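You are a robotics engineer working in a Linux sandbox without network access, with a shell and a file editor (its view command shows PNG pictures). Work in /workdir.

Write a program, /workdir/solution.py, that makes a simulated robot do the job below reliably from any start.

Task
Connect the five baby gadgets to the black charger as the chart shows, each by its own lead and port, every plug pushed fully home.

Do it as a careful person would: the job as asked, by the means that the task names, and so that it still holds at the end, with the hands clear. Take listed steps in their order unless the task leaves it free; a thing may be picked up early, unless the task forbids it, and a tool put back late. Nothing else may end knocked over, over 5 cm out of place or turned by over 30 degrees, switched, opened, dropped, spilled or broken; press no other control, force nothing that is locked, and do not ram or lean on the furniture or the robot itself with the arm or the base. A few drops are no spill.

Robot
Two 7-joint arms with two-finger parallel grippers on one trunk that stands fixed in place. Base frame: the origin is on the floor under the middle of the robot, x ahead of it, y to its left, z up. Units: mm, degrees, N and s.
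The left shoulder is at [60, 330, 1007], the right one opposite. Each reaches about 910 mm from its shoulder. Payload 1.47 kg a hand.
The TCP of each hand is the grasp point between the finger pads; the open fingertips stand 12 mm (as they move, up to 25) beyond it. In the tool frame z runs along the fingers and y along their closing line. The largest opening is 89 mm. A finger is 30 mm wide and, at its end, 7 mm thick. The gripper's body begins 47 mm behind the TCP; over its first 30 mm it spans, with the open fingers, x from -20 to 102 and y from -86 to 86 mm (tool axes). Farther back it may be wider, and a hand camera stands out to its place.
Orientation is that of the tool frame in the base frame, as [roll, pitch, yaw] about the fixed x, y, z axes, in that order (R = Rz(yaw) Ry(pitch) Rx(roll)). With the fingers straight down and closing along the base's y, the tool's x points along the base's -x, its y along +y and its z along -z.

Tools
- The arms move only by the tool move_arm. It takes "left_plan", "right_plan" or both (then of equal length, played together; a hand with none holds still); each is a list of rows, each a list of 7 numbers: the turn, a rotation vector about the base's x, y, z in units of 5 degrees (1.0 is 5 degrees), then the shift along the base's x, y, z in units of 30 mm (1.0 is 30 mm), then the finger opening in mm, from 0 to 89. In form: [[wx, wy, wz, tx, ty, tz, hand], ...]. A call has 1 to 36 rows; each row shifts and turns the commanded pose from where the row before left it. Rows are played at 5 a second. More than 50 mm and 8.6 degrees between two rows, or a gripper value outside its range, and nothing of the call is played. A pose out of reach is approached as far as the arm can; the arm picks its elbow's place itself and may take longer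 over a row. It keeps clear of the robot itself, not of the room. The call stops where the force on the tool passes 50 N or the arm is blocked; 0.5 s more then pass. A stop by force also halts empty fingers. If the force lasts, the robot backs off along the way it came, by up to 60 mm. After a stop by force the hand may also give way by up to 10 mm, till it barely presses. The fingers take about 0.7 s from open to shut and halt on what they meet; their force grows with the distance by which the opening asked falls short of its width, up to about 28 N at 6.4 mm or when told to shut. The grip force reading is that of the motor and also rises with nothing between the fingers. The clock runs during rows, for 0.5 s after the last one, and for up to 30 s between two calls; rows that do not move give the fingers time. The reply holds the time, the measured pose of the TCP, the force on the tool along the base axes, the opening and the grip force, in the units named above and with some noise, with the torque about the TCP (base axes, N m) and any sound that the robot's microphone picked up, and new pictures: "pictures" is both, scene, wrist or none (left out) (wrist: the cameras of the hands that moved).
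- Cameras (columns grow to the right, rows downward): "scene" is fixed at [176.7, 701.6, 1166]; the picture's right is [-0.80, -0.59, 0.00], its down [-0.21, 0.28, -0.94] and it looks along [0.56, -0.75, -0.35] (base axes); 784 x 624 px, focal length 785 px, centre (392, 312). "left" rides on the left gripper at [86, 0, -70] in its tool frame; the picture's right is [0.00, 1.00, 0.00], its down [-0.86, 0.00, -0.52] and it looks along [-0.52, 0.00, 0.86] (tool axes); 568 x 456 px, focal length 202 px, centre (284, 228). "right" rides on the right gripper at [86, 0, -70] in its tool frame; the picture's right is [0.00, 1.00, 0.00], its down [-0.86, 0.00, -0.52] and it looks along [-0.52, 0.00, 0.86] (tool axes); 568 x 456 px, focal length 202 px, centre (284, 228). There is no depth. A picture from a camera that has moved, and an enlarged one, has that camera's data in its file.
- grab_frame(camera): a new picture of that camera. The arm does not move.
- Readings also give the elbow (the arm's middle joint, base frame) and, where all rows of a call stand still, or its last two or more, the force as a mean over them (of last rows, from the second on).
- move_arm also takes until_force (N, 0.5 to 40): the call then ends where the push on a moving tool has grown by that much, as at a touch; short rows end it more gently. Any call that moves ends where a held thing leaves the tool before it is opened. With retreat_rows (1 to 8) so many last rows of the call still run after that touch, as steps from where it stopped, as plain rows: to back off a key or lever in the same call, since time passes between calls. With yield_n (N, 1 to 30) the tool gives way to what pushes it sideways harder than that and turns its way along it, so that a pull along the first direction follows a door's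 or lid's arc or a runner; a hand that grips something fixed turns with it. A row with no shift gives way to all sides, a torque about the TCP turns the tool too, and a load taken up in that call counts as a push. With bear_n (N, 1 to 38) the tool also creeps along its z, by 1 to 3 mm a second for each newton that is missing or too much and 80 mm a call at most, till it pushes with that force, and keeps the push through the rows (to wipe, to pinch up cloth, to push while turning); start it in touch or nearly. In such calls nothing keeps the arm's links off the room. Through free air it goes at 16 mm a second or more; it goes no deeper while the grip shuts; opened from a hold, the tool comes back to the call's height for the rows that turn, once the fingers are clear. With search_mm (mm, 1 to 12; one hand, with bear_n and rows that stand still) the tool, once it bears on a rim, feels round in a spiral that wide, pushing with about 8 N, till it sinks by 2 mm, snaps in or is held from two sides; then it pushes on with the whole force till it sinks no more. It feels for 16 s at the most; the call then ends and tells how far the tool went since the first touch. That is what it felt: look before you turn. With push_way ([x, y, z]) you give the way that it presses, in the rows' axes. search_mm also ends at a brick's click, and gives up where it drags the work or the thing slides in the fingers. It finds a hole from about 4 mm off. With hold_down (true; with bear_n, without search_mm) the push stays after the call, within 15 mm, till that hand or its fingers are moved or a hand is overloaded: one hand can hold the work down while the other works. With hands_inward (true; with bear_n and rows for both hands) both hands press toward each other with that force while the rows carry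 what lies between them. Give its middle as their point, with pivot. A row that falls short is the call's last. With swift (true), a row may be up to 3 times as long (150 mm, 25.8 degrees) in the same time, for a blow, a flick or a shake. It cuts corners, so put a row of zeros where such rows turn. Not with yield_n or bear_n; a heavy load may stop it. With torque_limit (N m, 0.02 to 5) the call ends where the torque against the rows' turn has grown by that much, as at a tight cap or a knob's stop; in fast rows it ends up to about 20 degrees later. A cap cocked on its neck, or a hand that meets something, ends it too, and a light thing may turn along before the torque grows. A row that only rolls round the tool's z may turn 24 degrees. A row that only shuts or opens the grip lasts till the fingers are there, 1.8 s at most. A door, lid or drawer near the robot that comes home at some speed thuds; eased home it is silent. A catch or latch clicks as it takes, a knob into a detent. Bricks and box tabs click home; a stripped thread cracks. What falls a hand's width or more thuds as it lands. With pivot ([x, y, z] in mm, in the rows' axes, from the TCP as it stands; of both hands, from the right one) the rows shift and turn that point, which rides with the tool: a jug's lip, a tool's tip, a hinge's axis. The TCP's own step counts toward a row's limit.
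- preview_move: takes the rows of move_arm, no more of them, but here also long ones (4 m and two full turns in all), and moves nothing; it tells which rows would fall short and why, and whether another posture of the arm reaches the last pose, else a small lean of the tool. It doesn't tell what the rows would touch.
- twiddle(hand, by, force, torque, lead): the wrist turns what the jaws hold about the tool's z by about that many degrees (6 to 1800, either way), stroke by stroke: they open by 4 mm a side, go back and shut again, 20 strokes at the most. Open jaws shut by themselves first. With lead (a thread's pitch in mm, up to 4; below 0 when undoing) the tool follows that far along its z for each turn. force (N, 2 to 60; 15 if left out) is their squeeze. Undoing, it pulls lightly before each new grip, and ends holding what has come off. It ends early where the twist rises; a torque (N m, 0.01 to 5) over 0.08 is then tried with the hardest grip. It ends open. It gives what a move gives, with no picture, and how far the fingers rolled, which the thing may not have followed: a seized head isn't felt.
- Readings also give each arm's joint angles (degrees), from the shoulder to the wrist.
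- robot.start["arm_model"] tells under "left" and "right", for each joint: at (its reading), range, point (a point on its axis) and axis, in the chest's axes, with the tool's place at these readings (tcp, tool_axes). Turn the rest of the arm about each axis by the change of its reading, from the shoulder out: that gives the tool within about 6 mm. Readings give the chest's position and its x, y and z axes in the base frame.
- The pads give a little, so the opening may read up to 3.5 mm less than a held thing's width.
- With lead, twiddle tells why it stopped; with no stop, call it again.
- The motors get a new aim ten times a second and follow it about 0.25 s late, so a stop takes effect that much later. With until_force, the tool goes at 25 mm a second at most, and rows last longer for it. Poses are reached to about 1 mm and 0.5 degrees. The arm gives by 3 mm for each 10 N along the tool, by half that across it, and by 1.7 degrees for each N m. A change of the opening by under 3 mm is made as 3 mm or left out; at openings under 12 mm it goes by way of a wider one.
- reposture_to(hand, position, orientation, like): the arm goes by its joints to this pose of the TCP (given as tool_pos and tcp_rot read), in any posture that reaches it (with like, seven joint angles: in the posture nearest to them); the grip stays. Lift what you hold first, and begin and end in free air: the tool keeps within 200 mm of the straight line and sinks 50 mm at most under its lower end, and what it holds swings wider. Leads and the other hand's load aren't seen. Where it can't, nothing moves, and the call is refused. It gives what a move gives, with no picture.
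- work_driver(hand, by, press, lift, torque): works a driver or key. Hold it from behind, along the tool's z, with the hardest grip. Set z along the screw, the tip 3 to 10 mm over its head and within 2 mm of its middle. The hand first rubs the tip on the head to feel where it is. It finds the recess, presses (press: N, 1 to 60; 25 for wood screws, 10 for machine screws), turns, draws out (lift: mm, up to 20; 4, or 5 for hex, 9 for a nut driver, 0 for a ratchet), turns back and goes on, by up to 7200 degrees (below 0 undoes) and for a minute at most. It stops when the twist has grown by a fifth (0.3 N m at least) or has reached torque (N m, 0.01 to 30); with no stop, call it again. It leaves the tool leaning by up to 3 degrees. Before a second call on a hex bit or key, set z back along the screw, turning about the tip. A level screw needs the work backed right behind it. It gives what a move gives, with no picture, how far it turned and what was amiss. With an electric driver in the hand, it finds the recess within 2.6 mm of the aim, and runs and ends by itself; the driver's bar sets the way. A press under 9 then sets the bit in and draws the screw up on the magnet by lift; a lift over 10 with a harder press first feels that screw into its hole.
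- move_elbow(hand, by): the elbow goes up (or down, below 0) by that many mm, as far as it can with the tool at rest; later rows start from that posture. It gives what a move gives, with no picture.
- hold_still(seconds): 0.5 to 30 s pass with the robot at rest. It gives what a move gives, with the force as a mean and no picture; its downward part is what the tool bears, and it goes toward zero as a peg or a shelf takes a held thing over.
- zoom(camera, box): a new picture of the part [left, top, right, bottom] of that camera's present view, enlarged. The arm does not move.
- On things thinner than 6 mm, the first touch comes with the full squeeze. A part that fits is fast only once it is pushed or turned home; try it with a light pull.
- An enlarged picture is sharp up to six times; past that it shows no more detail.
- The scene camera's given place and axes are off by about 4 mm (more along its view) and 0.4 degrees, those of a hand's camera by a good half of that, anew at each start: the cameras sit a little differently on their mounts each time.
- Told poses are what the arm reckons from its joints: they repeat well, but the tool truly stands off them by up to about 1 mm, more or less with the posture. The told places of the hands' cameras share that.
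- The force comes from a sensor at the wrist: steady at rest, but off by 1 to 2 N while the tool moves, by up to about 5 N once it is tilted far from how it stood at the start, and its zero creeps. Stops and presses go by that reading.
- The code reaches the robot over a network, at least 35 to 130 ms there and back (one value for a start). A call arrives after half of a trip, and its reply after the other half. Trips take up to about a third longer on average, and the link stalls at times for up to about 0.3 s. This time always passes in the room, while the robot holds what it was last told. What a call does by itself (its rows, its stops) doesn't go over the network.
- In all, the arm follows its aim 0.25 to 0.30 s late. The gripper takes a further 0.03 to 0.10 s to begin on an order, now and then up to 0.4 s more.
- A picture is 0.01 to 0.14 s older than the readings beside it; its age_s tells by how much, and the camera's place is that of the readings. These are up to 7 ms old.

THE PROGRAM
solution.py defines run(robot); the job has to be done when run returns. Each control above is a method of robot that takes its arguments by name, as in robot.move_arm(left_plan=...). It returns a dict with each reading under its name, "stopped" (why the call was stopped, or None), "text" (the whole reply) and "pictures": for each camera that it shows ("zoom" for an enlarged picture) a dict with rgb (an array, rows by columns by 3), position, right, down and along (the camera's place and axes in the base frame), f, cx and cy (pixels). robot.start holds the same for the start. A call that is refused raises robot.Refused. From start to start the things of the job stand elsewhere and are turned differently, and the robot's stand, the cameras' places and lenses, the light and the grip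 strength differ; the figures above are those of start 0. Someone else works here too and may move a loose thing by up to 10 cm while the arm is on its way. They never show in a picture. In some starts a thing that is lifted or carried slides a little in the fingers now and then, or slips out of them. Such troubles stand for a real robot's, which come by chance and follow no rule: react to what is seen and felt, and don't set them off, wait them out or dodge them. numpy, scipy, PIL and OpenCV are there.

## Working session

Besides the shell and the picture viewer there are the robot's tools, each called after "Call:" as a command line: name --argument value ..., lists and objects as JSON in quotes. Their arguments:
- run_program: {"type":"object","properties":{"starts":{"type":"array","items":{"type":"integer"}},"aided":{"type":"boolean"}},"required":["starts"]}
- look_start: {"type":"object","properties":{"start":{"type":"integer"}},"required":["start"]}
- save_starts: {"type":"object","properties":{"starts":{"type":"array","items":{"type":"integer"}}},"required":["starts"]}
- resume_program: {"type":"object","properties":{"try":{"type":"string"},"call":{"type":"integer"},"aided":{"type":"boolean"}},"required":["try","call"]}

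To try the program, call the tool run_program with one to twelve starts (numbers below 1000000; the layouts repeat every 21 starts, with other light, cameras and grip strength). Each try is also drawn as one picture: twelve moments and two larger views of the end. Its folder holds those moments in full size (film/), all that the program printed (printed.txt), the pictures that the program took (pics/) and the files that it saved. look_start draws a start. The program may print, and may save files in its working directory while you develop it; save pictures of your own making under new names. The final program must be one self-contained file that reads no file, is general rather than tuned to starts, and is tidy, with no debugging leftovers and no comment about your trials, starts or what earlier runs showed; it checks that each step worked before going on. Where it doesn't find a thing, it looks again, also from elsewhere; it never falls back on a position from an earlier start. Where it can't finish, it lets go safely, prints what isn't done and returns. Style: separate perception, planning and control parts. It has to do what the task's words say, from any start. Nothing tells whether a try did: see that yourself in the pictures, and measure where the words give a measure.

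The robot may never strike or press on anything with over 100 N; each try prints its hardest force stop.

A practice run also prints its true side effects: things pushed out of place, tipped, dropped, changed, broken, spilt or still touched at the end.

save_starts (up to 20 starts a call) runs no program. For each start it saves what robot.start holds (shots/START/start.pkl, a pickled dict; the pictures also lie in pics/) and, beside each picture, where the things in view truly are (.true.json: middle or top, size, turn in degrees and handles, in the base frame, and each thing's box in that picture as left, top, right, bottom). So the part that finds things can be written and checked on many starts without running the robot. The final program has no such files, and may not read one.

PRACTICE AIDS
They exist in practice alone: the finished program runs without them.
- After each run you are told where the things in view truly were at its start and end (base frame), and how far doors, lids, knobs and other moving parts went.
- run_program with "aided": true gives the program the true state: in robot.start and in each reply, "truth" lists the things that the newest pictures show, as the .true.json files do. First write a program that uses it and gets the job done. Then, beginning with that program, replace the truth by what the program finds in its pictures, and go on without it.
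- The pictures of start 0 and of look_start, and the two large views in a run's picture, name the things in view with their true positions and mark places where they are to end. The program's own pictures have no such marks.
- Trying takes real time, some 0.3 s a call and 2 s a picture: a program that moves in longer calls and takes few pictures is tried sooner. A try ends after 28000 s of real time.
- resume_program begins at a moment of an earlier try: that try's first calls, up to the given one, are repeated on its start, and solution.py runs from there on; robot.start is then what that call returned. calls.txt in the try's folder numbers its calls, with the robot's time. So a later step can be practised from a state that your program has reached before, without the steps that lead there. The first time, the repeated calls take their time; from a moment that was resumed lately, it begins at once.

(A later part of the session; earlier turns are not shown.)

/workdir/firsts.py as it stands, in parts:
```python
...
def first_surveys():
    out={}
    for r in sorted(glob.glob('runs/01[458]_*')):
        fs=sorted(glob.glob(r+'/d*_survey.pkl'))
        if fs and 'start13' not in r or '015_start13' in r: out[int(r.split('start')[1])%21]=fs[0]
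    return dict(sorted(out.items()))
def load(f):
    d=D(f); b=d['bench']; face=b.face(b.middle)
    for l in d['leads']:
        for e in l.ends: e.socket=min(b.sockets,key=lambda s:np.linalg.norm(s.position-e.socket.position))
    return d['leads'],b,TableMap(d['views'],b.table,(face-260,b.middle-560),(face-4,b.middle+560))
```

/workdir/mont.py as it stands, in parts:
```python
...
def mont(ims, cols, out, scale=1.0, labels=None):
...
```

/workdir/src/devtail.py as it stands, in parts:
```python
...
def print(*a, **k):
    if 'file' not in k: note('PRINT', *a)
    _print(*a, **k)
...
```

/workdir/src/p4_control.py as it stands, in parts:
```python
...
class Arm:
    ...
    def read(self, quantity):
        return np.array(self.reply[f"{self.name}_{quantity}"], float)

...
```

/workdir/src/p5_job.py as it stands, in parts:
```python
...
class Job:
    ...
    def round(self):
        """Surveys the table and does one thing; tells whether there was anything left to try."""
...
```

```bash
cd /workdir; cat src/p5_job.py; cat src/devtail.py
```

```text
# ---------------------------------------------------------------------------------------------
# The job
# ---------------------------------------------------------------------------------------------

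MOST_TRIES = 10
MOST_BROKEN_ROUNDS = 8


class Job:
    def __init__(self, robot):
        self.arms = {1: Arm(robot, "left"), -1: Arm(robot, "right")}
        self.table = None
        self.bench = None
        self.leads = []
        self.row_in_doubt = False
        self.setbacks = 0

    @property
    def connections(self):
        return [end for lead in self.leads for end in lead.ends]

    @property
    def empty_sockets(self):
        taken = [connection.socket for connection in self.connections if connection.home]
        return [socket for socket in self.bench.sockets if socket not in taken]

    # Moving the hands about

    def lookout(self, side, y=None):
        y = self.bench.middle + side * 250 if y is None else y
        return np.array([self.bench.face(y) - 50, y, self.bench.table + 230, 0, -5, 0])

    def place_hands(self, poses, settle=0):
        """Brings the hands of {side: pose} to these poses in free air, however their yaw is wound."""
        goals = {}
        for side, pose in poses.items():
            arm = self.arms[side]
            goal = shifted(pose, yaw=unwrap(pose[3], arm.pose[3]) - pose[3])
            goals[arm] = goal if strain(side, goal) < 0.6 else np.array(pose, float)
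        for arm in move_together(goals, settle):
            if not arm.reposture(poses[arm.side]):
                raise Setback(f"the {arm.name} hand can't reach its lookout")

    def untwist_arms(self):
        """Brings an arm that has wound itself into an awkward posture back to the plain one."""
        rests = {side: shifted(self.lookout(side), x=-110, z=40) for side in self.arms}
        for side, arm in self.arms.items():
            if arm.is_contorted:
                self.place_hands(rests)
                arm.reposture(rests[side])

    def make_room(self, arm, poses):
        """Moves the other hand out of the way of these poses."""
        other = self.arms[-arm.side]
        nearest = max(other.side * transform(frame(*pose), (0, 0, up))[1] for pose in poses for up in (0, 200))
        if other.side * other.pose[1] < nearest + 290:
            self.place_hands({other.side: self.lookout(other.side, other.side * (nearest + 300))})

    def choose_arm(self, paths):
        """An arm that can follow one of the paths, and that path with its yaw wound to suit the arm."""
        for side, path in ways_to_reach(paths)[:6]:
            self.make_room(self.arms[side], path)
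            if self.arms[side].can_follow(*path):
                return self.arms[side], path
        raise OutOfReach("neither arm reaches it")

    def set_down(self, arm):
        """Lays what a hand grips on the table, clear of the sockets, and lets go."""
        back = shifted(arm.pose, x=min(self.bench.face(arm.pose[1]) - 70 - arm.pose[0], 0))
        height = hand_hull(back, arm.width)[:, 2].min() - self.bench.table
        arm.feel(back, force=HARDEST_TUG, pace=SLOW)
        arm.feel(shifted(arm.pose, z=1 - height), force=3, pace=SLOW)
        arm.grip(arm.width + 12)

    def withdraw(self, arm):
        """Takes a hand up and away from the things on the table, empty, and opens it."""
        if arm.opening == 0:
            self.set_down(arm)
        if arm.pose[2] < self.bench.table + 150:
            clear = pose_of(frame(*arm.pose) @ frame(z=25), arm.pose[3])
            clear = raised(clear, max(self.bench.table + 75 - clear[2], 0))
            back = min(self.bench.face(clear[1]) - 70, clear[0])
            arm.move(clear, pace=CAREFUL, within=40)
            arm.move(np.array([back, clear[1], self.bench.table + 170, clear[3], 5, 0]), within=np.inf)
        arm.opening = WIDE_OPEN

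    # Getting to know the table

    def get_bearings(self):
        """Checks the cameras against the fingers and finds the height of the table."""
        height = min(arm.robot.start[f"{arm.name}_tool_pos"][2] for arm in self.arms.values()) - 40
        unchecked = list(self.arms.values())
        for ahead, aside in ((550, 210), (510, 150), (590, 270), (550, 100)):
            poses = {side: np.array([ahead, side * aside, height, 0, -20, 0]) for side in self.arms}
            for side, arm in self.arms.items():
                arm.reposture(poses[side])
            self.place_hands(poses, settle=1)
            for arm in list(unchecked):
                arm.correction = np.eye(4)
                view = arm.look(transform(frame(*arm.pose), (0, 0, 5)), 2.25)
                correction = camera_correction(view, arm.width)
                note("correction", arm.name, None if correction is None else pose_of(correction)); dump("cal", view=view, op=arm.read("grip_width"))  #DEV
                if correction is not None:
                    arm.correction = correction
                    unchecked.remove(arm)
            table = table_height(*(arm.look() for arm in self.arms.values()))
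            note("table", table)  #DEV
            if table is not None and not unchecked:
                return table
        raise Setback("the leads or the fingers could not be made out")

    def row_scans(self, table, ahead, middle):
        """Gives the empty sockets that are seen along the row, each time from other places."""
        for back, shift in ((0, 0), (35, 40), (-25, -40), (70, -20)):
            views = []
            for step in (-140, 0, 140):
                self.place_hands({side: (ahead - 115 - back, middle + shift + side * 210 + step, table + 190, 0, 12, 0)
                                  for side in self.arms}, settle=1)
                views += [arm.look((ahead, arm.pose[1], table + 10), 2.0) for arm in self.arms.values()]
            sockets = find_sockets(views, table)
            note("sockets", *[(k.kind[0], k.position.round(1).tolist()) for k in sockets]); dump("row", views=views, table=table)  #DEV
            yield sockets
            if sockets:
                ahead = np.median([socket.position[0] for socket in sockets])

    def find_row(self, table):
        for sockets in self.row_scans(table, ahead=690, middle=0):
            if sockets:
                x, _, z = np.median([socket.position for socket in sockets], axis=0)
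                bench = Bench(z - SOCKET_HEIGHT, [socket for socket in sockets if abs(socket.position[0] - x) < 40
                                                  and abs(socket.position[2] - z) < 3])
                if len(bench.ports) == len(bench.gadgets) == len(LEAD_COLOURS):
                    return bench
        raise Setback("not all sockets were found")

    def update_row(self):
        """Measures the empty sockets anew."""
        bench = self.bench
        self.untwist_arms()
        for found in self.row_scans(bench.table, bench.line[1], bench.middle):
            if bench.relocate(self.empty_sockets, found):
                return
        raise Setback("not all sockets were found again")

    def seat(self, position):
        """Slides a gadget, or the charger, back till it stands square against the rail."""
        x, y, _ = position
        arm = self.arms[1 if y > 0 else -1]
        before = np.array([x - 42, y, self.bench.table + 49, unwrap(0, arm.pose[3]), 25, 0])
        above = shifted(before, x=-25, z=45)
        self.make_room(arm, [before])
        arm.move(shifted(above, z=max(arm.pose[2] - above[2] - 60, 0)), above, before, opening=40)
        arm.feel(shifted(before, x=150), force=20, pace=(4, 1))
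        note("  seat", position, arm.pose, arm.read("ft_force"))  #DEV
        arm.move(shifted(arm.pose, x=-12), above)

    def square_row(self, sockets):
        """Seats the things that these sockets belong to, and again any that still stand out."""
        bench = self.bench
        for _ in range(3):
            things = [socket for socket in bench.gadgets if socket in sockets and socket in self.empty_sockets]
            if any(port in sockets for port in bench.ports):
                things += [bench.ports[index] for index in (2, 1, 3, 0, 4) if bench.ports[index] in self.empty_sockets][:1]
            if not things:
                return
            self.untwist_arms()
            for side, arm in self.arms.items():
                for socket in sorted(things, key=lambda socket: abs(socket.position[1])):
                    if (socket.position[1] > 0) == (side > 0):
                        self.seat(socket.position)
                self.withdraw(arm)
            self.update_row()
            sockets = bench.standing_out

    def read_leads(self):
        arm, bench = self.arms[1], self.bench
        y = bench.ports[2].position[1]
        for aside, up, tilt in ((130, 350, 45), (70, 330, 42), (20, 310, 48)):
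            pose = np.array([bench.face(y) - 75, y + aside, bench.table + up, 0, tilt, 0])
            self.make_room(arm, [pose])
            self.place_hands({1: pose})
            view = arm.look((bench.face(y) + 190, y, bench.table + 220), 2.0)
            dump("chart", view=view)  #DEV
            chart = read_chart(view)
            leads = chart and assign_sockets(chart, bench)
            if leads:
                return leads
        raise Setback("the chart could not be read")

    def survey(self):
        """Maps the leads on the table, from other places after each setback."""
        bench = self.bench
        aside, back = ((0, 0), (50, 20), (-50, -10))[self.setbacks % 3]
        self.untwist_arms()
        self.place_hands({side: shifted(self.lookout(side), x=-back, y=aside) for side in self.arms})
        views = [arm.look((bench.face(arm.pose[1]) - 120, arm.pose[1] + half, bench.table), 2.4)
                 for arm in self.arms.values() for half in (-150, 150)]
        face = bench.face(bench.middle)
        dump("survey", views=views, bench=bench, leads=self.leads)  #DEV
        return TableMap(views, bench.table, (face - 260, bench.middle - 560), (face - 4, bench.middle + 560))

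    def look_down(self, arm, grasp_pose, point):
        """Maps the table round a point, from above the pose in which the hand is to take hold there."""
        over = raised(grasp_pose, 110)
        arm.move(shifted(over, z=60), over, opening=50, settle=1)
        high = np.minimum(point[:2] + 110, (self.bench.face(point[1]) - 3, np.inf))
        return TableMap([arm.look(point[:3], 2.8)], self.bench.table, point[:2] - 110, high)

    # Laying a lead out better

    def drag(self, drag, table_map):
        """Takes a lead by its cord and shifts it over the table."""
        bench, colour = self.bench, drag.lead.colour
        grasps = [plan_cord_grasp(table_map, colour, drag.grip, heading, bench) for heading in (0, 180)]
        arm, (_, pose, _) = self.choose_arm([[raised(grasp.pose, 170), grasp.pose, drag_goal(grasp.pose, drag.shift, bench)]
                                             for grasp in grasps if grasp])
        note("pick", "Drag", colour, arm.name, drag.grip, drag.shift, pose)  #DEV
        near = self.look_down(arm, pose, np.append(drag.grip, bench.table))
        grasp = plan_cord_grasp(near, colour, drag.grip, pose[3], bench)
        if grasp is None:
            dump("lost", views=near.views, plug=drag.grip, colour=colour, bench=bench)  #DEV
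            raise Setback("there is no bare cord to take")
        arm.land(grasp, spare_cords=False)
        arm.close(CORD_THICKNESS)
        note("  cord", arm.width); dump("cord", view=arm.look(arm.pose[:3] - (0, 0, 20), 4))  #DEV
        if not 0.5 < arm.width < CORD_THICKNESS + 2:
            arm.grip(grasp.opening)
            raise Setback("the fingers are not closed on the cord alone")
        arm.carry(drag_goal(arm.pose, (0, 0), bench), drag_goal(arm.pose, drag.shift, bench))
        self.set_down(arm)

    def roll_over(self, plug):
        """Lays a plug that stands on its side on its broad face."""
        arm, (high, start, *rolling, resting) = self.choose_arm(rolling_paths(plug, self.bench))
        note("  roll", arm.name, start, resting)  #DEV
        arm.move(high, raised(start, 30), opening=PLUG_THICKNESS + 12)
        if arm.feel(start, force=3, pace=SLOW):
            raise Setback("the fingers came down on something")
        arm.grip(0)
        if abs(arm.width - PLUG_THICKNESS) > 2:
            note("  width", arm.width)  #DEV
            raise Setback("the fingers are not closed on the plug alone")
        for pose in rolling:
            if arm.feel(pose, force=8, pace=CAREFUL):
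                note("  roll stopped", arm.pose, arm.read("ft_force"), arm.reply["stopped"])  #DEV
                break
            dump("roll", view=arm.look())  #DEV
        arm.feel(resting, force=3, pace=CREEP)
        # The lower finger stays where it is as the hand opens, and is then drawn from under the plug.
        _, across, up = frame(*arm.pose)[:3, :3].T
        opened = shifted(arm.pose, *(4.5 * np.sign(across[2]) * across))
        arm.opening = PLUG_THICKNESS + 8
        arm.press(opened, opened, opened, shifted(opened, *(30 * up[:2]), 3))

    # Making a connection

    def inspect(self, arm, lead, plug, grasp_pose):
        """Looks at a plug from above and from close by; gives its shape, its pose and a map round it."""
        near = self.look_down(arm, grasp_pose, plug)
        seen = [sighting for sighting in near.plugs(lead.colour) if np.linalg.norm(sighting.pose[:2] - plug[:2]) < 25]
        if not seen:
            dump("lost", views=near.views, plug=plug, colour=lead.colour, bench=self.bench)  #DEV
            raise Setback("it is no longer where it was")
        sighting, views = seen[0], list(near.views)
        sighting.pose[3] = unwrap(sighting.pose[3], plug[3], 180)
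        sizes = [end.size for end in lead.ends if not end.home]
        shape, plug, support = fit_lying_plug(views, sighting, sizes)
        over = plan_grasp(plug, shape.width, GRASP_TILT[shape.size], self.bench)
        if over is not None:
            arm.move(raised(over.pose, 30), opening=over.opening + 8, settle=2)
            views.append(arm.look(plug[:3], 5.0))
            shape, plug, support = fit_lying_plug(views, sighting, sizes)
        dump("lying", views=views, sighting=sighting, bench=self.bench, shape=shape, plug=plug)  #DEV
        if support < 0.35:
            raise Setback("it can't be made out")
        if lies_across(views[-1], lead.colour, shape, plug):
            raise Setback("another lead lies on it")
        return shape, plug, near

    def close_on(self, arm, colour, shape, plug, opening):
        """Grips the plug between the fingers, once more if it doesn't sit where it should."""
        height = arm.pose[2]
        for last in (False, False, True):
            arm.close(shape.width)
            view = arm.look(transform(frame(*arm.pose), (0, 0, -FINGER_REACH)), 5.0)
            hold = Hold(arm, colour, shape, pose_of(np.linalg.inv(view.hand) @ frame(*plug)))
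            hold.measure(view)
            if last or 2.5 < hold.sticks_out < 8:
                return hold
            note("  regrip", hold.sticks_out)  #DEV
            plug = hold.plug
            arm.press(shifted(arm.pose, z=height - arm.pose[2]), pace=CREEP)
            arm.grip(opening)
            arm.press(advanced(arm.pose, hold.sticks_out - PLUG_STICKS_OUT), pace=CREEP)

    def lay_down(self, hold, pose):
        """Carries a held plug to where it is to lie with that pose, and lets go."""
        note("  lay down", pose)  #DEV
        goal = hold.hand_for(frame(*shifted(pose, z=20)), pose[3])
        hold.arm.carry(*carry_path(hold.arm.pose, goal, self.bench))
        self.set_down(hold.arm)

    def plug_in(self, hold, connection, turn):
        """Carries a held plug to its socket, pushes it home and lets go; False if it must be gripped anew."""
        arm, bench, socket = hold.arm, self.bench, connection.socket
        tip = TIP_LENGTH[socket.kind]

        def hand_at(position, gap):
            return hold.hand_for(plug_in_socket(position, bench.yaw, tip + gap), turn)

        arm.carry(*carry_path(arm.pose, hand_at(socket.position, STAND_OFF), bench))
        for _ in range(2):
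            arm.move(hand_at(socket.position, STAND_OFF), pace=SLOW, settle=2, within=4)
            view = arm.look(0.6 * hold.plug[:3] + 0.4 * socket.position, 4.6)
            if not (hold.measure(view) and hold.is_sound):
                return False
            position = refine_socket(view, socket, bench.yaw)
            if position is None:
                break
            bench.slide(socket, position[1])
            insertion = Insertion(hold, tip)
            for gap in (14, 5):
                arm.move(hand_at(position, gap), pace=SLOW, within=4)
            note("  aim", hand_at(position, 0)[0] % 100, arm.measured(turn) - hand_at(position, 5)); mark("before push")  #DEV
            if insertion.run():
                connection.home, connection.snapped = True, arm.heard_snap
                arm.grip(hold.shape.width + 8)
                return True
            dump("missed", view=arm.look(position, 6))  #DEV
            arm.press(shifted(arm.pose, x=-20))
        note("PRINT socket missed")  #DEV
        self.row_in_doubt = True
        return False

    def choose_route(self, plug, grasp, connection, table_map):
        """An arm for a lying plug, the whole turns that it adds to the yaw, a pose in which it can lay the
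        plug down, and whether it can also take the plug all the way into its socket."""
        stages = staging_poses(plug, connection.socket, other_leads(table_map, connection.colour)[0], self.bench)
        routes = [(connecting_path(plug, grasp, connection.socket, self.bench), stages[0], True),
                  *((moving_path(plug, grasp, [frame(*stage)], self.bench), stage, False) for stage in stages)]
        for path, stage, direct in routes:
            try:
                arm, wound = self.choose_arm([path])
            except OutOfReach:
                continue
            turn = wound[0][3] - path[0][3]
            return arm, turn, shifted(stage, yaw=turn), direct
        raise OutOfReach("neither arm reaches it")

    def connect(self, lead, connection, sighting, table_map):
        """One try at a plug: it ends at home, or lying on the table for the next try."""
        bench, tilt = self.bench, GRASP_TILT[connection.size]
        plug = np.array([*sighting.pose[:3], unwound_yaw(lead, connection, sighting.pose[3]), 0, 0])
        grasp = plan_grasp(plug, PLUG_WIDTH[connection.size], tilt, bench)
        if grasp is None:
            raise Setback("there is no room for the fingers")
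        arm, turn, stage, direct = self.choose_route(plug, grasp, connection, table_map)
        note("pick", connection, arm.name, turn, "" if direct else "MOVE")  #DEV
        shape, plug, near = self.inspect(arm, lead, shifted(plug, yaw=turn), shifted(grasp.pose, yaw=turn))
        if shape.on_side and not (connection.socket.kind == "round" and lead.other(connection).home):
            self.withdraw(arm)
            self.roll_over(plug)
            return
        lead.known_sizes.append((plug[:2], shape.size))
        if shape.size != connection.size:
            note("PRINT other one")  #DEV
            return
        grasp = plan_grasp(plug, shape.width, tilt, bench, *other_leads(near, lead.colour))
        if grasp is None:
            raise Setback("there is no room for the fingers")
        arm.land(grasp, spare_cords=True)
        hold = self.close_on(arm, lead.colour, shape, plug, grasp.opening)
        arm.press(advanced(arm.pose, -10, 5), raised(advanced(arm.pose, -10), 22))
        if not (direct and hold.is_sound and self.plug_in(hold, connection, turn)):
            self.lay_down(hold, stage)
            lead.known_sizes.append((stage[:2], shape.size))

    # The whole

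    def prepare(self):
        self.table = self.table or self.get_bearings()
        if self.bench is None:
            self.bench = self.find_row(self.table)
            self.row_in_doubt = True
            self.square_row(self.bench.sockets)
            self.row_in_doubt = False
        self.leads = self.read_leads()

    def act(self, table_map, sightings, places):
        """Does what is best done next, and remembers where that fails."""
        action = Forecast(self.leads, places, table_map, self.bench).next_action()
        if isinstance(action, Drag):
            lead, place = action.lead, action.grip
            lead.drags += 1
        else:
            lead, place = next(lead for lead in self.leads if action in lead.ends), places[action]
            action.tries += 1
        try:
            if isinstance(action, Drag):
                self.drag(action, table_map)
            elif action in sightings:
                self.connect(lead, action, sightings[action], table_map)
            else:
                raise Setback("its plug is not to be seen")
        except Setback as setback:
            self.setbacks += 1
            lead.bad_places.append(place)
            print(f"{lead}: {setback}")

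    def clear_hands(self):
        for arm in self.arms.values() if self.bench else ():
            self.withdraw(arm)

    def round(self):
        """Surveys the table and does one thing; tells whether there was anything left to try."""
        self.clear_hands()
        if not self.leads:
            self.prepare()
        checkpoint(self)  #DEV
        if self.row_in_doubt:
            self.row_in_doubt = False
            self.update_row()
            self.square_row(self.bench.standing_out)
        table_map = self.survey()
        sightings = {end: seen for lead in self.leads for end, seen in match_plugs(lead, table_map).items()}
        note("survey", *[f"{c.size[0]}{c.colour[0]}{s.pose[[0, 1, 3]].round().astype(int).tolist()}{s.breadth:.0f}" for c, s in sightings.items()])  #DEV
        if all(end.home or end.tries >= MOST_TRIES for end in self.connections):
            return False
        places = {end: place for lead in self.leads for end, place in plug_places(lead, sightings, table_map).items()
                  if end.tries < MOST_TRIES}
        if not places:
            raise Setback("the loose leads are not to be seen")
        self.act(table_map, sightings, places)
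        return True

    def work(self):
        for _ in range(MOST_BROKEN_ROUNDS):
            try:
                while self.round():
                    pass
                return
            except Setback as setback:
                self.setbacks += 1
                print(setback)

    def finish(self):
        """Leaves the hands empty and clear, and tells what isn't done."""
        try:
            self.clear_hands()
        except Setback as setback:
            print(setback)
        undone = [str(end) for end in self.connections if not (end.home and end.snapped)] if self.leads else ["all plugs"]
        print("Not pushed home: " + ", ".join(undone) if undone else "All ten plugs are home.")


def run(robot):
    job = Job(robot)
    restore(job)  #DEV
    job.work()
    job.finish()


import pickle as _pk, io as _io, sys as _sys, base64 as _b64, traceback as _tb
np.set_printoptions(suppress=True, linewidth=250, precision=1)
CAP = 1300
_S = dict(n=0, calls=0, t=0)
def _plain(o):
    if isinstance(o, (list, tuple)): return [_plain(x) for x in o]
    if isinstance(o, dict): return {k: _plain(v) for k, v in o.items()}
    if isinstance(o, View): return dict(_c='View', **{**vars(o), 'rgb': cv2.imencode('.png', o.rgb, [cv2.IMWRITE_PNG_COMPRESSION, 1])[1]})
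    if hasattr(o, '__dataclass_fields__'): return dict(_c=type(o).__name__, **_plain(vars(o)))
    return o
def note(*a):
    with open('log.txt', 'a') as f: print(f"[{_S['calls']} {_S['t']:.0f}s]", *[round(x, 2) if isinstance(x, float) else x for x in a], file=f)
def mark(s): note('  @', s)
def dump(name, **k):
    _S['n'] += 1; _pk.dump(_plain(k), open('d%03d_%s.pkl' % (_S['n'], name), 'wb')); note('    dump', _S['n'], name)
def extra(r): return [x for x in r['text'].split('\n') if not x.startswith(('left_', 'right_', 'chest', 't:'))]
def _state(job):
    ix = lambda k: [i for i, s in enumerate(job.bench.sockets) if s is k][0]
    return dict(corr={s: a.correction.tolist() for s, a in job.arms.items()}, table=float(job.bench.table), sockets=[(s.position.tolist(), s.kind) for s in job.bench.sockets],
                leads=[(l.colour, float(l.length), [(c.size, ix(c.socket), c.home) for c in l.ends]) for l in job.leads])
def checkpoint(job):
    with open('states.txt', 'a') as f: print(_S['calls'], repr(_state(job)), file=f)
    note('== checkpoint')
    if _S['t'] > CAP: raise SystemError('time cap')
def restore(job):
    if RESUME is None: return False
    for s, c in RESUME['corr'].items(): job.arms[s].correction = np.array(c)
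    job.bench = Bench(RESUME['table'], [Socket(np.array(p), k) for p, k in RESUME['sockets']]); so = job.bench.sockets
    job.leads = [Lead(c, tuple(Connection(c, z, so[i], h, h) for z, i, h in ends), n) for c, n, ends in RESUME['leads']]
    return True
class _Proxy:
    def __init__(s, r): s._r = r; s.start = dict(r.start); s.Refused = r.Refused
    def __getattr__(s, n):
        f = getattr(s._r, n)
        def g(**k):
            try: r = f(**k)
            finally: _S['calls'] += 1
            _S['t'] = r.get('t', _S['t']) or _S['t']
            if 'heard' in r.get('text', '') and 'heard: snap\n' not in r['text']+'\n': note('  HEARD', [x for x in r['text'].split('\n') if 'heard' in x])
            return r
        return g
_run = run
_print = print
def print(*a, **k):
    if 'file' not in k: note('PRINT', *a)
    _print(*a, **k)
def run(robot):
    p = _Proxy(robot)
    if RESUME is not None:
        p.start['pictures'] = {h: dict(f=202.2, cx=284.0, cy=228.0) for h in ('left', 'right')}
        if 'left_tool_pos' not in p.start: p.start.update({k: v for k, v in robot.hold_still(seconds=0.5).items() if k != 'pictures'})
    try: _run(p)
    except SystemError: note('PRINT time cap')
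    except Exception:
        note(_tb.format_exc()); raise
```

```bash
cd /workdir; cat firsts.py; cat show.py; cat ed.py; cat lg.sh; cat build.py; cat ev.py; ls runs | tail -20; ls runs/018* | head -30
```

```text
exec(open('dev.py').read())
def first_surveys():
    out={}
    for r in sorted(glob.glob('runs/01[458]_*')):
        fs=sorted(glob.glob(r+'/d*_survey.pkl'))
        if fs and 'start13' not in r or '015_start13' in r: out[int(r.split('start')[1])%21]=fs[0]
    return dict(sorted(out.items()))
def load(f):
    d=D(f); b=d['bench']; face=b.face(b.middle)
    for l in d['leads']:
        for e in l.ends: e.socket=min(b.sockets,key=lambda s:np.linalg.norm(s.position-e.socket.position))
    return d['leads'],b,TableMap(d['views'],b.table,(face-260,b.middle-560),(face-4,b.middle+560))
exec(open('dev.py').read())
def surveys(run,cols=2,out='v/a.png',k=0.85,pick=None):
    ims=[];lb=[]
    for i,f in enumerate(sorted(glob.glob(f'runs/{run}*/d*_survey.pkl'))):
        if pick is not None and i not in pick: continue
        d=D(f); b=d['bench']; face=b.face(b.middle)
        m=TableMap(d['views'],b.table,(face-260,b.middle-480),(face+25,b.middle+480))
        ims.append(np.clip(m.rgb[::-1,::-1,::-1],0,255).astype(np.uint8)); lb.append(f.split('/')[-1][:4])
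    mont(ims,cols,out,k,lb)
if __name__=='__main__':
    surveys(sys.argv[1],pick=eval(sys.argv[2]) if len(sys.argv)>2 else None)
def edit(p,*pairs):
    s=open('src/'+p).read()
    for a,b in zip(pairs[::2],pairs[1::2]):
        assert s.count(a)==1,(p,s.count(a),a[:70]); s=s.replace(a,b)
    open('src/'+p,'w').write(s)
def between(p,a,b,new):
    s=open('src/'+p).read(); i=s.index(a); j=s.index(b,i) if b else len(s)
    open('src/'+p,'w').write(s[:i]+new+s[j:])
#!/bin/bash
# usage: lg.sh run from_call to_call [extra grep -v]
awk -v a=$2 -v b=$3 '{n=substr($1,2)+0} n>=a && n<=b' runs/$1/log.txt | grep -v "dump\|checkpoint\|@ before${4:+\\|$4}" | sed -E 's/np.float64\(([0-9.-]{1,5})[0-9]*\)/\1/g; s/array//g; s/ +/ /g; s/stopped in row [0-9]+ \((left|right) hand\): //; s/the force on the tool changed by as much as.*/UF/; s/Grasp\(pose=//; s/landing_opening/lo/; s/\[ /[/g' | cut -c1-230
import sys,glob,re
core=''.join(open(f).read() for f in sorted(glob.glob('src/p[0-9]*.py')))
a=sys.argv[1:]
if a and a[0]=='final':
    out=''.join(l for l in core.splitlines(True) if not l.rstrip().endswith('#DEV'))
    out=re.sub(r'(?m)^( *)\S.*  #DEV (.*)$',r'\1\2',out)
    assert 'DEV' not in out and 'note(' not in out and 'dump(' not in out
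else:
    res='None'
    if len(a)>=2:
        res=[l for l in open(f'runs/{a[0]}/states.txt') if l.split()[0]==a[1]][0].split(' ',1)[1]
    out=core+open('src/devtail.py').read()+f'\nRESUME={res}\n'
    if len(a)>=3: out+=open(a[2]).read()
compile(out,'solution.py','exec'); open('solution.py','w').write(out); print(len(out.splitlines()),'lines')
import re,sys,glob
short={'the fingers came down on something':'ONTOP','the fingers were held up beside it':'HELDUP','another lead lies on it':'COVERED','it has shifted in the fingers':'SHIFTED','it did not go into its socket':'NOTIN','neither arm reaches':'REACH','the fingers are not closed on the plug alone':'WIDTH','its lead caught on something':'CAUGHT','it slipped out of the fingers':'SLIP','it is no longer where it was':'GONE','the fingers are not closed on the cord alone':'CORDW','its socket is not where it was':'SOCKET'}
for run in sorted(glob.glob(f'runs/{sys.argv[1]}*')):
    out=[];t=0
    for l in open(run+'/log.txt'):
        m=re.match(r'\[(\d+) (\d+)s\] (.*)',l)
        if not m: out.append('TB'); break
        n,t,x=m.groups()
        if x.startswith('pick '):
            w=x.split(); out.append(f"| {n}:{w[1][0].upper()}{w[2][0]}{'m' if 'MOVE' in x else ''}")
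        elif x.startswith('PRINT'):
            y=x.split(': ',1)[-1]; out.append(short.get(y,'SHORT' if 'did not get' in y else y[:30]))
        elif x.strip().startswith('push') and ' True ' in x: out.append('ok')
        elif x.strip().startswith('drag '): out.append('drag')
        elif x.strip().startswith('carry stopped'): out.append('c!')
        elif x.strip().startswith('regrip'): out.append('rg')
        elif x.strip().startswith('lay down'): out.append('LAY')
        elif x.strip().startswith('again'): out.append('AGAIN')
        elif x.strip().startswith('feel'): out.append('f')
        elif x.strip().startswith('roll '): out.append('ROLL')
        elif x.startswith('DONE'): out.append(x)
    print(run[5:],t+'s',*out)
015_start17
015_start20
015_start3
015_start5
015_start6
015_start9
016_start20
017_start17
018_start44
018_start46
018_start47
018_start49
018_start50
018_start52
018_start55
018_start56
018_start58
018_start59
018_start60
018_start62
runs/018_start44:
calls.txt
d001_cal.pkl
d002_cal.pkl
d003_row.pkl
d004_row.pkl
d005_row.pkl
d006_row.pkl
d007_chart.pkl
d008_survey.pkl
d009_cord.pkl
d010_survey.pkl
d011_lying.pkl
d012_held.pkl
d013_held.pkl
d014_survey.pkl
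d015_lying.pkl
d016_held.pkl
d017_held.pkl
d018_survey.pkl
d019_lying.pkl
d020_held.pkl
d021_held.pkl
d022_survey.pkl
d023_lying.pkl
d024_held.pkl
d025_held.pkl
d026_survey.pkl
d027_lying.pkl
d028_held.pkl
```

```bash
cd /workdir; cat > t.py <<'E'
exec(open('firsts.py').read())
F=first_surveys(); print(list(F))
ims=[];lb=[]
for k in (5,13,16,18,8,14):
    leads,b,m=load(F[k])
    ims.append(np.clip(m.rgb[::-1,::-1,::-1],0,255).astype(np.uint8)); lb.append(str(k))
    print(k,[ (s.kind[0],round(s.position[1])) for s in b.sockets], [(l.colour,round(l.ends[0].socket.position[1]),round(l.ends[1].socket.position[1])) for l in leads])
mont(ims,1,'v/a.png',1.0,lb)
E
python t.py; python ev.py 018
```

```text
[0, 1, 2, 3, 4, 5, 6, 7, 8, 9, 10, 11, 12, 13, 14, 15, 16, 17, 18, 19, 20]
5 [('r', 373), ('f', 263), ('p', 157), ('p', 119), ('p', 81), ('p', 43), ('p', 5), ('r', -83), ('f', -192), ('f', -303)] [('yellow', 157, 263), ('blue', 119, 373), ('green', 81, -192), ('red', 43, -83), ('purple', 5, -303)]
13 [('r', 323), ('f', 202), ('p', 112), ('p', 74), ('p', 36), ('p', -2), ('p', -40), ('r', -138), ('f', -243), ('f', -351)] [('yellow', 112, 202), ('blue', 74, 323), ('green', 36, -243), ('red', -2, -138), ('purple', -40, -351)]
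16 [('r', 315), ('f', 204), ('p', 104), ('p', 66), ('p', 28), ('p', -10), ('p', -49), ('r', -133), ('f', -237), ('f', -362)] [('yellow', 104, 204), ('blue', 66, 315), ('green', 28, -237), ('red', -10, -133), ('purple', -49, -362)]
18 [('r', 313), ('f', 201), ('p', 107), ('p', 68), ('p', 30), ('p', -8), ('p', -46), ('r', -130), ('f', -240), ('f', -370)] [('yellow', 107, 201), ('blue', 68, 313), ('green', 30, -240), ('red', -8, -130), ('purple', -46, -370)]
8 [('r', 315), ('f', 205), ('p', 102), ('p', 64), ('p', 26), ('p', -11), ('p', -49), ('r', -140), ('f', -242), ('f', -356)] [('yellow', 102, 205), ('blue', 64, 315), ('green', 26, -242), ('red', -11, -140), ('purple', -49, -356)]
14 [('r', 404), ('f', 297), ('p', 207), ('p', 169), ('p', 131), ('p', 93), ('p', 55), ('r', -33), ('f', -143), ('f', -255)] [('yellow', 207, 297), ('blue', 169, 404), ('green', 131, -143), ('red', 93, -33), ('purple', 55, -255)]
018_start44 604s | 89:Dg | 111:Ly ok | 151:Sy ok | 188:Sb ok | 228:Lb ok | 269:Lr ok | 310:Sr ok | 350:Lg ok | 391:Sg ok | 429:Sp ok | 467:Lp ok PRINT All ten plugs are home.
018_start46 656s | 59:Db | 81:Sy ok | 120:Ly AGAIN ok | 208:Lb PRINT socket missed LAY | 248:Lb ok | 288:Sb ok | 328:Lr ok | 367:Sr ok | 406:Sg ok | 445:Lg ok | 485:Lp ok | 523:Sp ok PRINT All ten plugs are home.
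018_start47 1302s | 69:Dg | 91:Dg | 112:Dr CORDW | 131:Dy | 152:Dr | 175:Db | 196:Db | 217:Db | 238:Sr there is no room for the finge | 250:Dr CORDW | 269:Dr CORDW | 287:Sr there is no room for the finge | 299:Dr | 321:Lg ROLL | 351:Lg ROLL | 380:Lg PRINT other one | 392:Dg | 413:Dg | 434:Lg ROLL | 464:Lg LAY there is no room for the finge there is no room for the finge | 499:Dg CORDW | 516:Dg | 538:Dy | 559:Dg | 580:Dg | 601:Dg | 623:Lr ok | 662:Sr ok | 707:Sgm ROLL | 741:Sgm WIDTH | 763:Db | 791:Sgm LAY | 817:Lp ok | 856:Sp ok its plug is not to be seen its plug is not to be seen its plug is not to be seen its plug is not to be seen PRINT time cap
018_start49 591s | 57:Sy ok | 96:Ly ok | 135:Sb ok | 181:Lbm LAY | 206:Lb ok | 245:Lr ok | 284:Sr ok | 324:Sg ok | 361:Lg ok | 406:Lpm LAY | 432:Lp ok | 471:Sp ok PRINT All ten plugs are home.
018_start50 600s | 59:Dg | 83:Dy | 105:Ly ok | 144:Sy ok | 184:Sb ok | 223:Lb ok | 264:Lr ok | 305:Sr ok | 344:Sp ok | 384:Lp ok | 424:Lg ok | 465:Sg ok PRINT All ten plugs are home.
018_start52 851s | 59:Dg | 80:Sy ok | 118:Ly ok | 160:Sb PRINT socket missed LAY | 199:Sb ok | 239:Lb ok | 278:Dg | 300:Lr the left hand was stopped | 320:Dr | 342:Lr the left hand was stopped | 364:Dr | 390:Lrm LAY | 416:Lr ok | 456:Sr ok | 497:Sp ok | 536:Lp ok | 576:Lg ok | 616:Sg ok PRINT All ten plugs are home.
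018_start55 742s | 60:Dg | 83:Dy | 105:Dg | 126:Dg | 147:Dy | 170:Sb ok | 210:Lb ok | 249:Ly ok | 288:Dy CORDW | 307:Sy ok | 345:Lr ok | 384:Sr ok | 423:Lg ok | 461:Sg ok | 499:Sp ok | 538:Lp ok PRINT All ten plugs are home.
018_start56 616s | 71:Dg | 92:Ly ok | 131:Sy ok | 169:Sb ok | 208:Lb ok | 249:Lr ok | 289:Sr ok | 328:Lg ok | 368:Sg ok | 406:Sp ok | 445:Lp ok PRINT All ten plugs are home.
018_start58 939s | 73:Dr | 95:Db | 118:Ly SHORT | 192:Lb ok | 257:Dy there is no bare cord to take | 268:Dy | 289:Ly ok | 330:Sy ok | 367:Sb ok | 413:Lrm LAY | 438:Lr ok | 476:Sr ok | 515:Sg ok | 554:Dg | 576:Lg ok | 615:Lp ok | 652:Sp ok PRINT All ten plugs are home.
018_start59 644s | 73:Ly ok | 113:Sy ok | 151:Sb ok | 192:Lb ok | 231:Dg | 252:Dg | 274:Lr ok | 315:Sr LAY | 341:Sr ok | 381:Lg ok | 419:Sg ok | 457:Lp ok | 496:Sp ok PRINT All ten plugs are home.
018_start60 1300s | 62:Db | 85:Lr ok | 124:Sr there is no room for the finge | 136:Dr | 158:Sr there is no room for the finge | 172:Dr | 193:Sr there is no room for the finge | 206:Dr CORDW | 223:Sr there is no room for the finge | 237:Dr | 259:Sr there is no room for the finge | 272:Sr there is no room for the finge | 284:Dr | 305:Sr there is no room for the finge | 319:Sr there is no room for the finge | 331:Dr c! c! CAUGHT | 354:Sr ok | 393:Sg ok | 431:Lg SHORT | 460:Db | 482:Lg there is no room for the finge | 495:Dg | 518:Lg PRINT socket missed LAY | 559:Ly ok | 599:Sy ok | 639:Lb ok | 679:Sb ok | 716:Lg it can't be made out | 729:Lg it can't be made out | 741:Lg GONE | 751:Dg | 772:Dg | 793:Dg | 815:Dg SHORT | 827:Dg SHORT | 839:Dg ONTOP | 852:Dg c! | 875:Lg SHORT | 888:Lg SHORT | 904:Lgm GONE | 915:Dg there is no bare cord to take | 927:Lg SHORT | 939:Sg SHORT its plug is not to be seen its plug is not to be seen |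 960:Sg SHORT its plug is not to be seen its plug is not to be seen | 981:Sg ONTOP | 996:Sg SHORT | 1007:Sg ONTOP | 1022:Sp ONTOP PRINT time cap
018_start62 608s | 59:Dg | 81:Db | 102:Ly ok | 141:Sy ok | 181:Lb f ok | 229:Sb ok | 268:Lr ok | 309:Sr ok | 350:Lg ok | 389:Sg ok | 426:Sp ok | 464:Lp ok PRINT All ten plugs are home.
```

View /workdir/v/a.png

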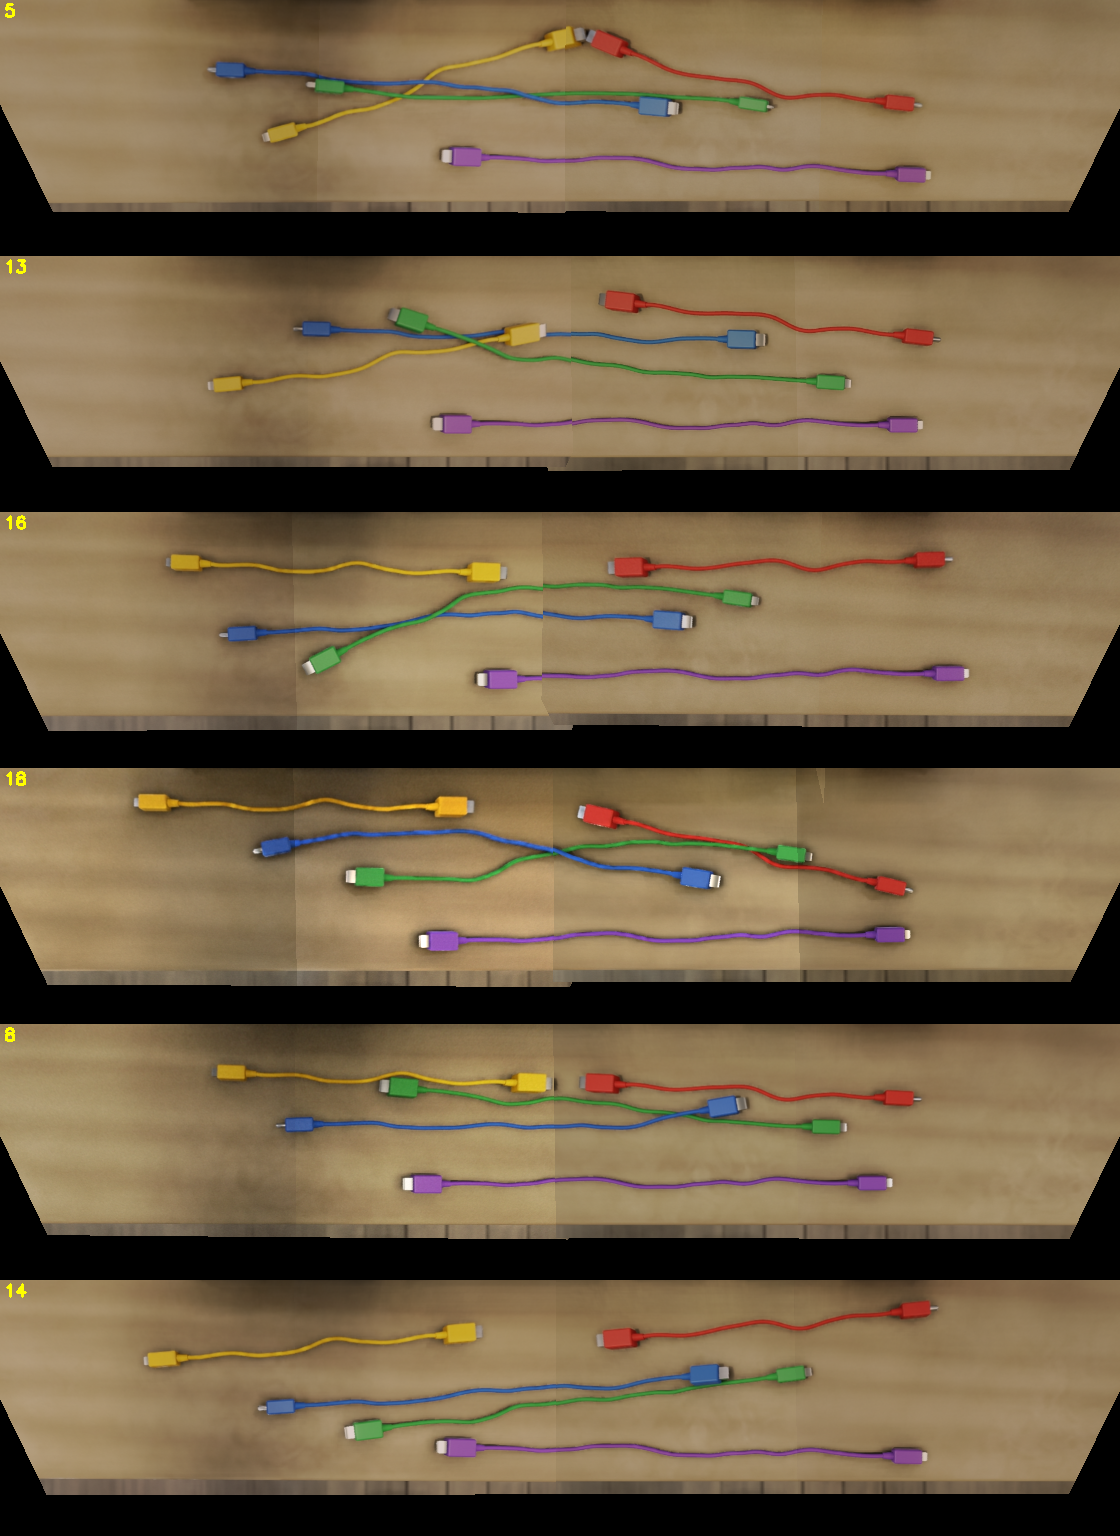

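```bash
cd /workdir; ./lg.sh 018_start46 120 208 | cut -c1-420 | head -30; echo; ./lg.sh 018_start58 118 257 | head -40; sed -n 148,160p runs/018_start46/calls.txt | cut -c1-250; cat kin.py | head -40
```

```text
[120 164s] pick large yellow plug right 0.0 
[122 167s] fits 0.86 l0 [641.1, 4.2, 747.2, -43.2, 0.8, -0.2] 0.47 l1 [638.2, 6.5, 750.6, -49.1, 3.1, -22.2]
[124 168s] fits 0.83 l0 [641.2, 4.1, 746.3, -43.2, -0.3, -0.0] 0.41 l1 [637.7, 7.0, 752.0, -47.0, 4.5, -26.0]
[127 173s] touch True 0.42 0.5 [-0.4 -0.2 0.7] ([635.9, 9. , 766.1, -43.2, 4. , 0. ]), opening=26.0, cost=0.8, over_cord=np.False_)
[130 176s] held 17.9 was [6.6 0. -21. 0. -4.2 -0. ] is [6.4 0. -21.1 -0. -4. 0.1] 0.99
[136 187s] held 17.9 was [6.4 0. -21.1 -0. -4. 0. ] is [6.4 -0. -21.1 -0. -3.9 0. ] 0.98
[136 187s] socket 1 [-0. -1. 0.7] 0.98
[138 189s] aim 58.8 [0.9 -0.5 0.3 0. 0.2 0.3]
[146 196s] adv 1.5 56.0/0/0,0 58.8/0/0,0 59.5/-0/0,0 59.6/-0/0,0 60.1/0/-0,-1 60.1/0/0,-2 60.4/1/1,-2 60.4/2/2,-2
[151 200s] adv 12 60.6/5/1,-0 60.6/4/1,-1 60.7/5/2,-0 60.7/5/2,-0 61.5/6/2,-0
[181 225s] adv 32.0 61.5/6/2,-0 61.9/7/3,0 61.9/7/3,0 61.9/7/4,-0 61.9/7/4,-0 61.9/10/4,1 61.9/10/4,0 62.1/9/4,0 62.1/9/4,0 62.1/9/5,0 62.2/10/5,0 62.3/11/4,2 62.3/11/5,2 62.4/12/5,1 62.4/12/5,1 63.6/11/5,1 63.8/10/5,0 63.8/11/5,2
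[182 227s] push False e55.1/-0/1,-1 17.9
[184 228s] stuck True e55.1/-0/1,-1 e55.0/-2/2,0 e55.1/4/0,3
[187 232s] again 17.9
[196 239s] adv 32.0 57.0/5/1,2 58.8/4/1,1 60.7/4/2,1 63.4/4/2,1 63.8/8/-0,2 64.1/14/-3,4 65.0/17/-4,4 66.9/15/-1,3 69.2/13/-1,1*
[198 241s] push True 69.2/15/-0,2* e69.2/4/-1,2 17.9
[206 248s] not seen at home large yellow plug
[206 248s] survey lb[595, -34, -83]17 sb[572, 387, 89]13 lg[527, 172, 94]17 sg[554, -251, -87]13 lr[644, -43, 86]18 sr[631, -338, -92]15 lp[525, 17, 93]18 sp[542, -426, -89]14
[206 248s] order b:l0.0/s0.0 r:l0.2/s0.6 g:l1.8/s0.5 p:l0.0/s0.0
[208 252s] pick large blue plug right 0.0 

[118 184s] pick large yellow plug right 0.0 
[120 193s] short right [616.4 61.1 875.7 -89.7 4. 4. ] [0.8 2.5 -1.2 -0.1 -0.1 -0.1] None [0. 0.2 0.6] [29.5 49.1 13.2 61. -16.5 70.7 -46.3]
[121 193s] fits 0.86 l0 [624.4, 51.5, 745.0, -92.6, -0.2, -1.4] 0.56 s1 [624.3, 53.0, 746.6, -107.7, -1.5, -4.2]
[123 195s] fits 0.85 l0 [624.6, 51.7, 745.4, -92.3, -0.2, -0.9] 0.49 s1 [624.6, 52.5, 745.9, -107.5, -3.4, -5.0]
[126 199s] touch True 1.47 1.15 [-0.1 -0.3 0.9] ([623.4, 59. , 766.1, -92.3, 4. , 4. ]), opening=30.41, cost=2.0, over_cord=np.False_)
[129 202s] held 18.4 was [5.4 0. -23. 0. -4. -4.7] is [5.6 0. -22.8 -0. -3.9 -3.7] 0.98
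[135 213s] held 18.4 was [5.6 0. -22.8 -0. -3.9 -3.7] is [5.6 0. -22.7 0. -3.5 -3.6] 0.93
[135 213s] socket 1 [0. -0.5 1.4] 0.98
[137 216s] aim 58.14 [0.1 -0.4 -0.3 -0. -0.1 0.2]
[142 220s] adv 1.5 55.4/0/-0,-0 57.4/-0/-0,0 59.7/0/-0,0 61.5/1/1,-2 62.0/4/-0,0
[144 222s] adv 12 62.9/8/-3,1 63.2/10/-1,2
[174 250s] adv 32.0 63.2/11/-1,2 64.1/10/1,1 64.0/9/1,0 64.1/13/1,3 64.2/13/1,3 64.3/13/2,1 64.3/12/2,1 64.4/13/4,1 64.4/13/4,1 64.5/13/4,1 64.5/13/4,1 64.5/15/3,2 64.5/16/3,2 64.6/17/4,2 64.6/17/4,2 64.6/17/4,2 64.6/17/4,2 65.0/1
[175 254s] push False e9.4/0/0,0 18.4
[177 261s] stuck False e9.4/0/0,0 e50.6/0/-0,-0 e94.6/-0/-0,0
[180 268s] short right [628.1 102.1 798.6 0.3 3.6 3.6] [-56.9 -29.4 -5.6 0.1 0.4 0.7] None [0.1 -0.2 -0.1] [35.4 42.5 3.2 86.8 -1.6 45. -141.4]
[180 268s] PRINT yellow lead: the right hand did not get where it should
[190 279s] survey ly[574, 69, 33]23 sy[584, 200, 11]17 lb[574, 11, -86]18 sb[503, 429, 101]13 lg[534, 205, 108]18 sg[595, -211, -93]14 lr[585, -300, 74]18 lp[521, 33, 91]17 sp[524, -411, -90]14
[190 279s] hidden small red plug [563.1 -530.4]
[190 279s] order b:l0.4/s0.6 r:l0.8/s1.8 g:l3.2/s0.6 y:l1.1/s0.8 p:l0.0/s0.0
[192 283s] pick large blue plug right 0.0 
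[194 287s] fits 0.82 l0 [570.9, 7.0, 746.3, -84.2, -0.7, -0.6] 0.54 s0 [568.7, 6.0, 744.9, -84.6, -0.3, 1.0]
[196 289s] fits 0.83 l0 [571.1, 7.1, 746.3, -84.1, -1.6, -0.5] 0.50 s0 [569.0, 6.6, 745.9, -84.3, -1.1, -0.5]
[199 294s] touch True 4.56 1.47 [0.2 0.1 0.8] ([570.4, 14.3, 764.6, -84.1, 4. , 0. ]), opening=30.0, cost=5.852, over_cord=np.True_)
[202 296s] held 17.9 was [5. 0. -24.6 0. -5.7 -0. ] is [5. -0. -24.5 -0. -5.1 0.1] 0.97
[208 307s] held 17.9 was [5. -0. -24.5 -0. -5.1 0. ] is [4.9 -0. -24.5 -0. -5. 0.1] 0.95
[208 307s] socket 21 [-0. -10.2 -7.1] 0.63
[210 309s] aim 50.48 [-1.3 0.9 -0.6 0.1 -0. -0.1]
[210 309s] adv 1.5
[211 310s] adv 12 46.5/4/0,1
[225 323s] adv 32.0 48.0/4/0,1 50.5/4/0,1 52.9/4/0,1 54.1/4/0,1 57.6/4/1,1 59.9/5/0,1 60.0/8/-0,2 59.9/13/-2,3 60.1/17/-3,4 60.2/22/-5,5 60.3/24/-4,5 60.7/28/-4,4 60.8/31/-4,5 60.9/34/-4,5
[226 324s] push False e61.1/5/0,2 17.9
[228 326s] stuck False e61.1/5/0,2 e59.6/0/0,-0 e60.5/0/0,0
[232 329s] held 17.9 was [4.9 -0. -24.5 -0. -5. 0. ] is [5. 0. -24.5 -0. -5.2 0. ] 0.94
[232 329s] socket 3 [-0. -5.1 1.3] 0.94
[234 332s] aim 59.81 [0.2 0.5 0.1 0.1 0. -0.2]
[237 334s] adv 1.5 57.2/0/1,-0 59.1/0/0,0 60.7/3/-0,1
[239 336s] adv 12 61.2/5/-0,2 62.5/9/-1,3
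[245 341s] adv 32.0 62.8/13/-3,4 62.9/16/-3,4 64.1/19/-4,4 65.2/19/-2,2 65.4/24/-3,4 69.3/19/-2,2*
[247 344s] push True 69.3/24/-3,3* e69.4/4/-2,1 17.9
[255 351s] survey ly[663, 69, 75]25 sy[575, 222, 53]16 sb[512, 401, 101]13 lg[534, 199, 126]19 sg[595, -212, -90]14 lr[584, -300, 74]18 lp[520, 33, 91]17 sp[524, -411, -90]13
148 197.8 s move_arm
149 198.6 s move_arm
150 199.4 s move_arm
151 200.2 s move_arm
152 201.0 s move_arm
153 202.2 s move_arm
154 203.2 s move_arm
155 204.0 s move_arm
156 204.8 s move_arm
157 205.6 s move_arm
158 206.4 s move_arm
159 207.2 s move_arm
160 208.0 s move_arm
import numpy as np, pickle
from scipy.spatial.transform import Rotation as Rot
from scipy.optimize import least_squares
from base1 import ori
M=pickle.load(open('shots/0/start.pkl','rb'))['arm_model']
def rod(a,t):
    K=np.array([[0,-a[2],a[1]],[a[2],0,-a[0]],[-a[1],a[0],0]])
    return np.eye(3)+np.sin(t)*K+(1-np.cos(t))*K@K
def fk(h,q):
    m=M[h]; R=np.eye(3); t=np.zeros(3); pts=[]
    for i in range(7):
        a=np.array(m['axis'][i]); a/=np.linalg.norm(a); p=np.array(m['point'][i])
        pts.append(R@p+t+[0,0,1007])
        Ri=rod(a,np.radians(q[i]-m['at'][i])); t=t+R@(p-Ri@p); R=R@Ri
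    return R@np.array(m['tcp'])+t+[0,0,1007],R@np.array(m['tool_axes']).T,pts
def ik(h,p,R,q0,w=0.01):
    lo,hi=np.array(M[h]['range']).T
    def f(q):
        a,A,_=fk(h,q)
        return np.r_[a-p,np.degrees(Rot.from_matrix(A@R.T).as_rotvec())*4,w*(q-q0)]
    s=least_squares(f,np.clip(q0,lo+.1,hi-.1),bounds=(lo,hi))
    return s.x,np.linalg.norm(s.fun[:6])
if __name__=='__main__':
    print(fk('left',[13.9, 32.8, -7.0, 98.7, 5.1, 48.9, -175.3])[:2])
    for tilt in (15,25):
      for p in ([714,160,800],[714,72,800],[664,215,800],[664,110,800],[664,72,800]):
        q,e=ik('left',np.array(p),ori(0,tilt),np.array([20,30,0,95,0,40,170.]))
        print(tilt,p,q.round(),round(e,1),fk('left',q)[2][3].round())
```

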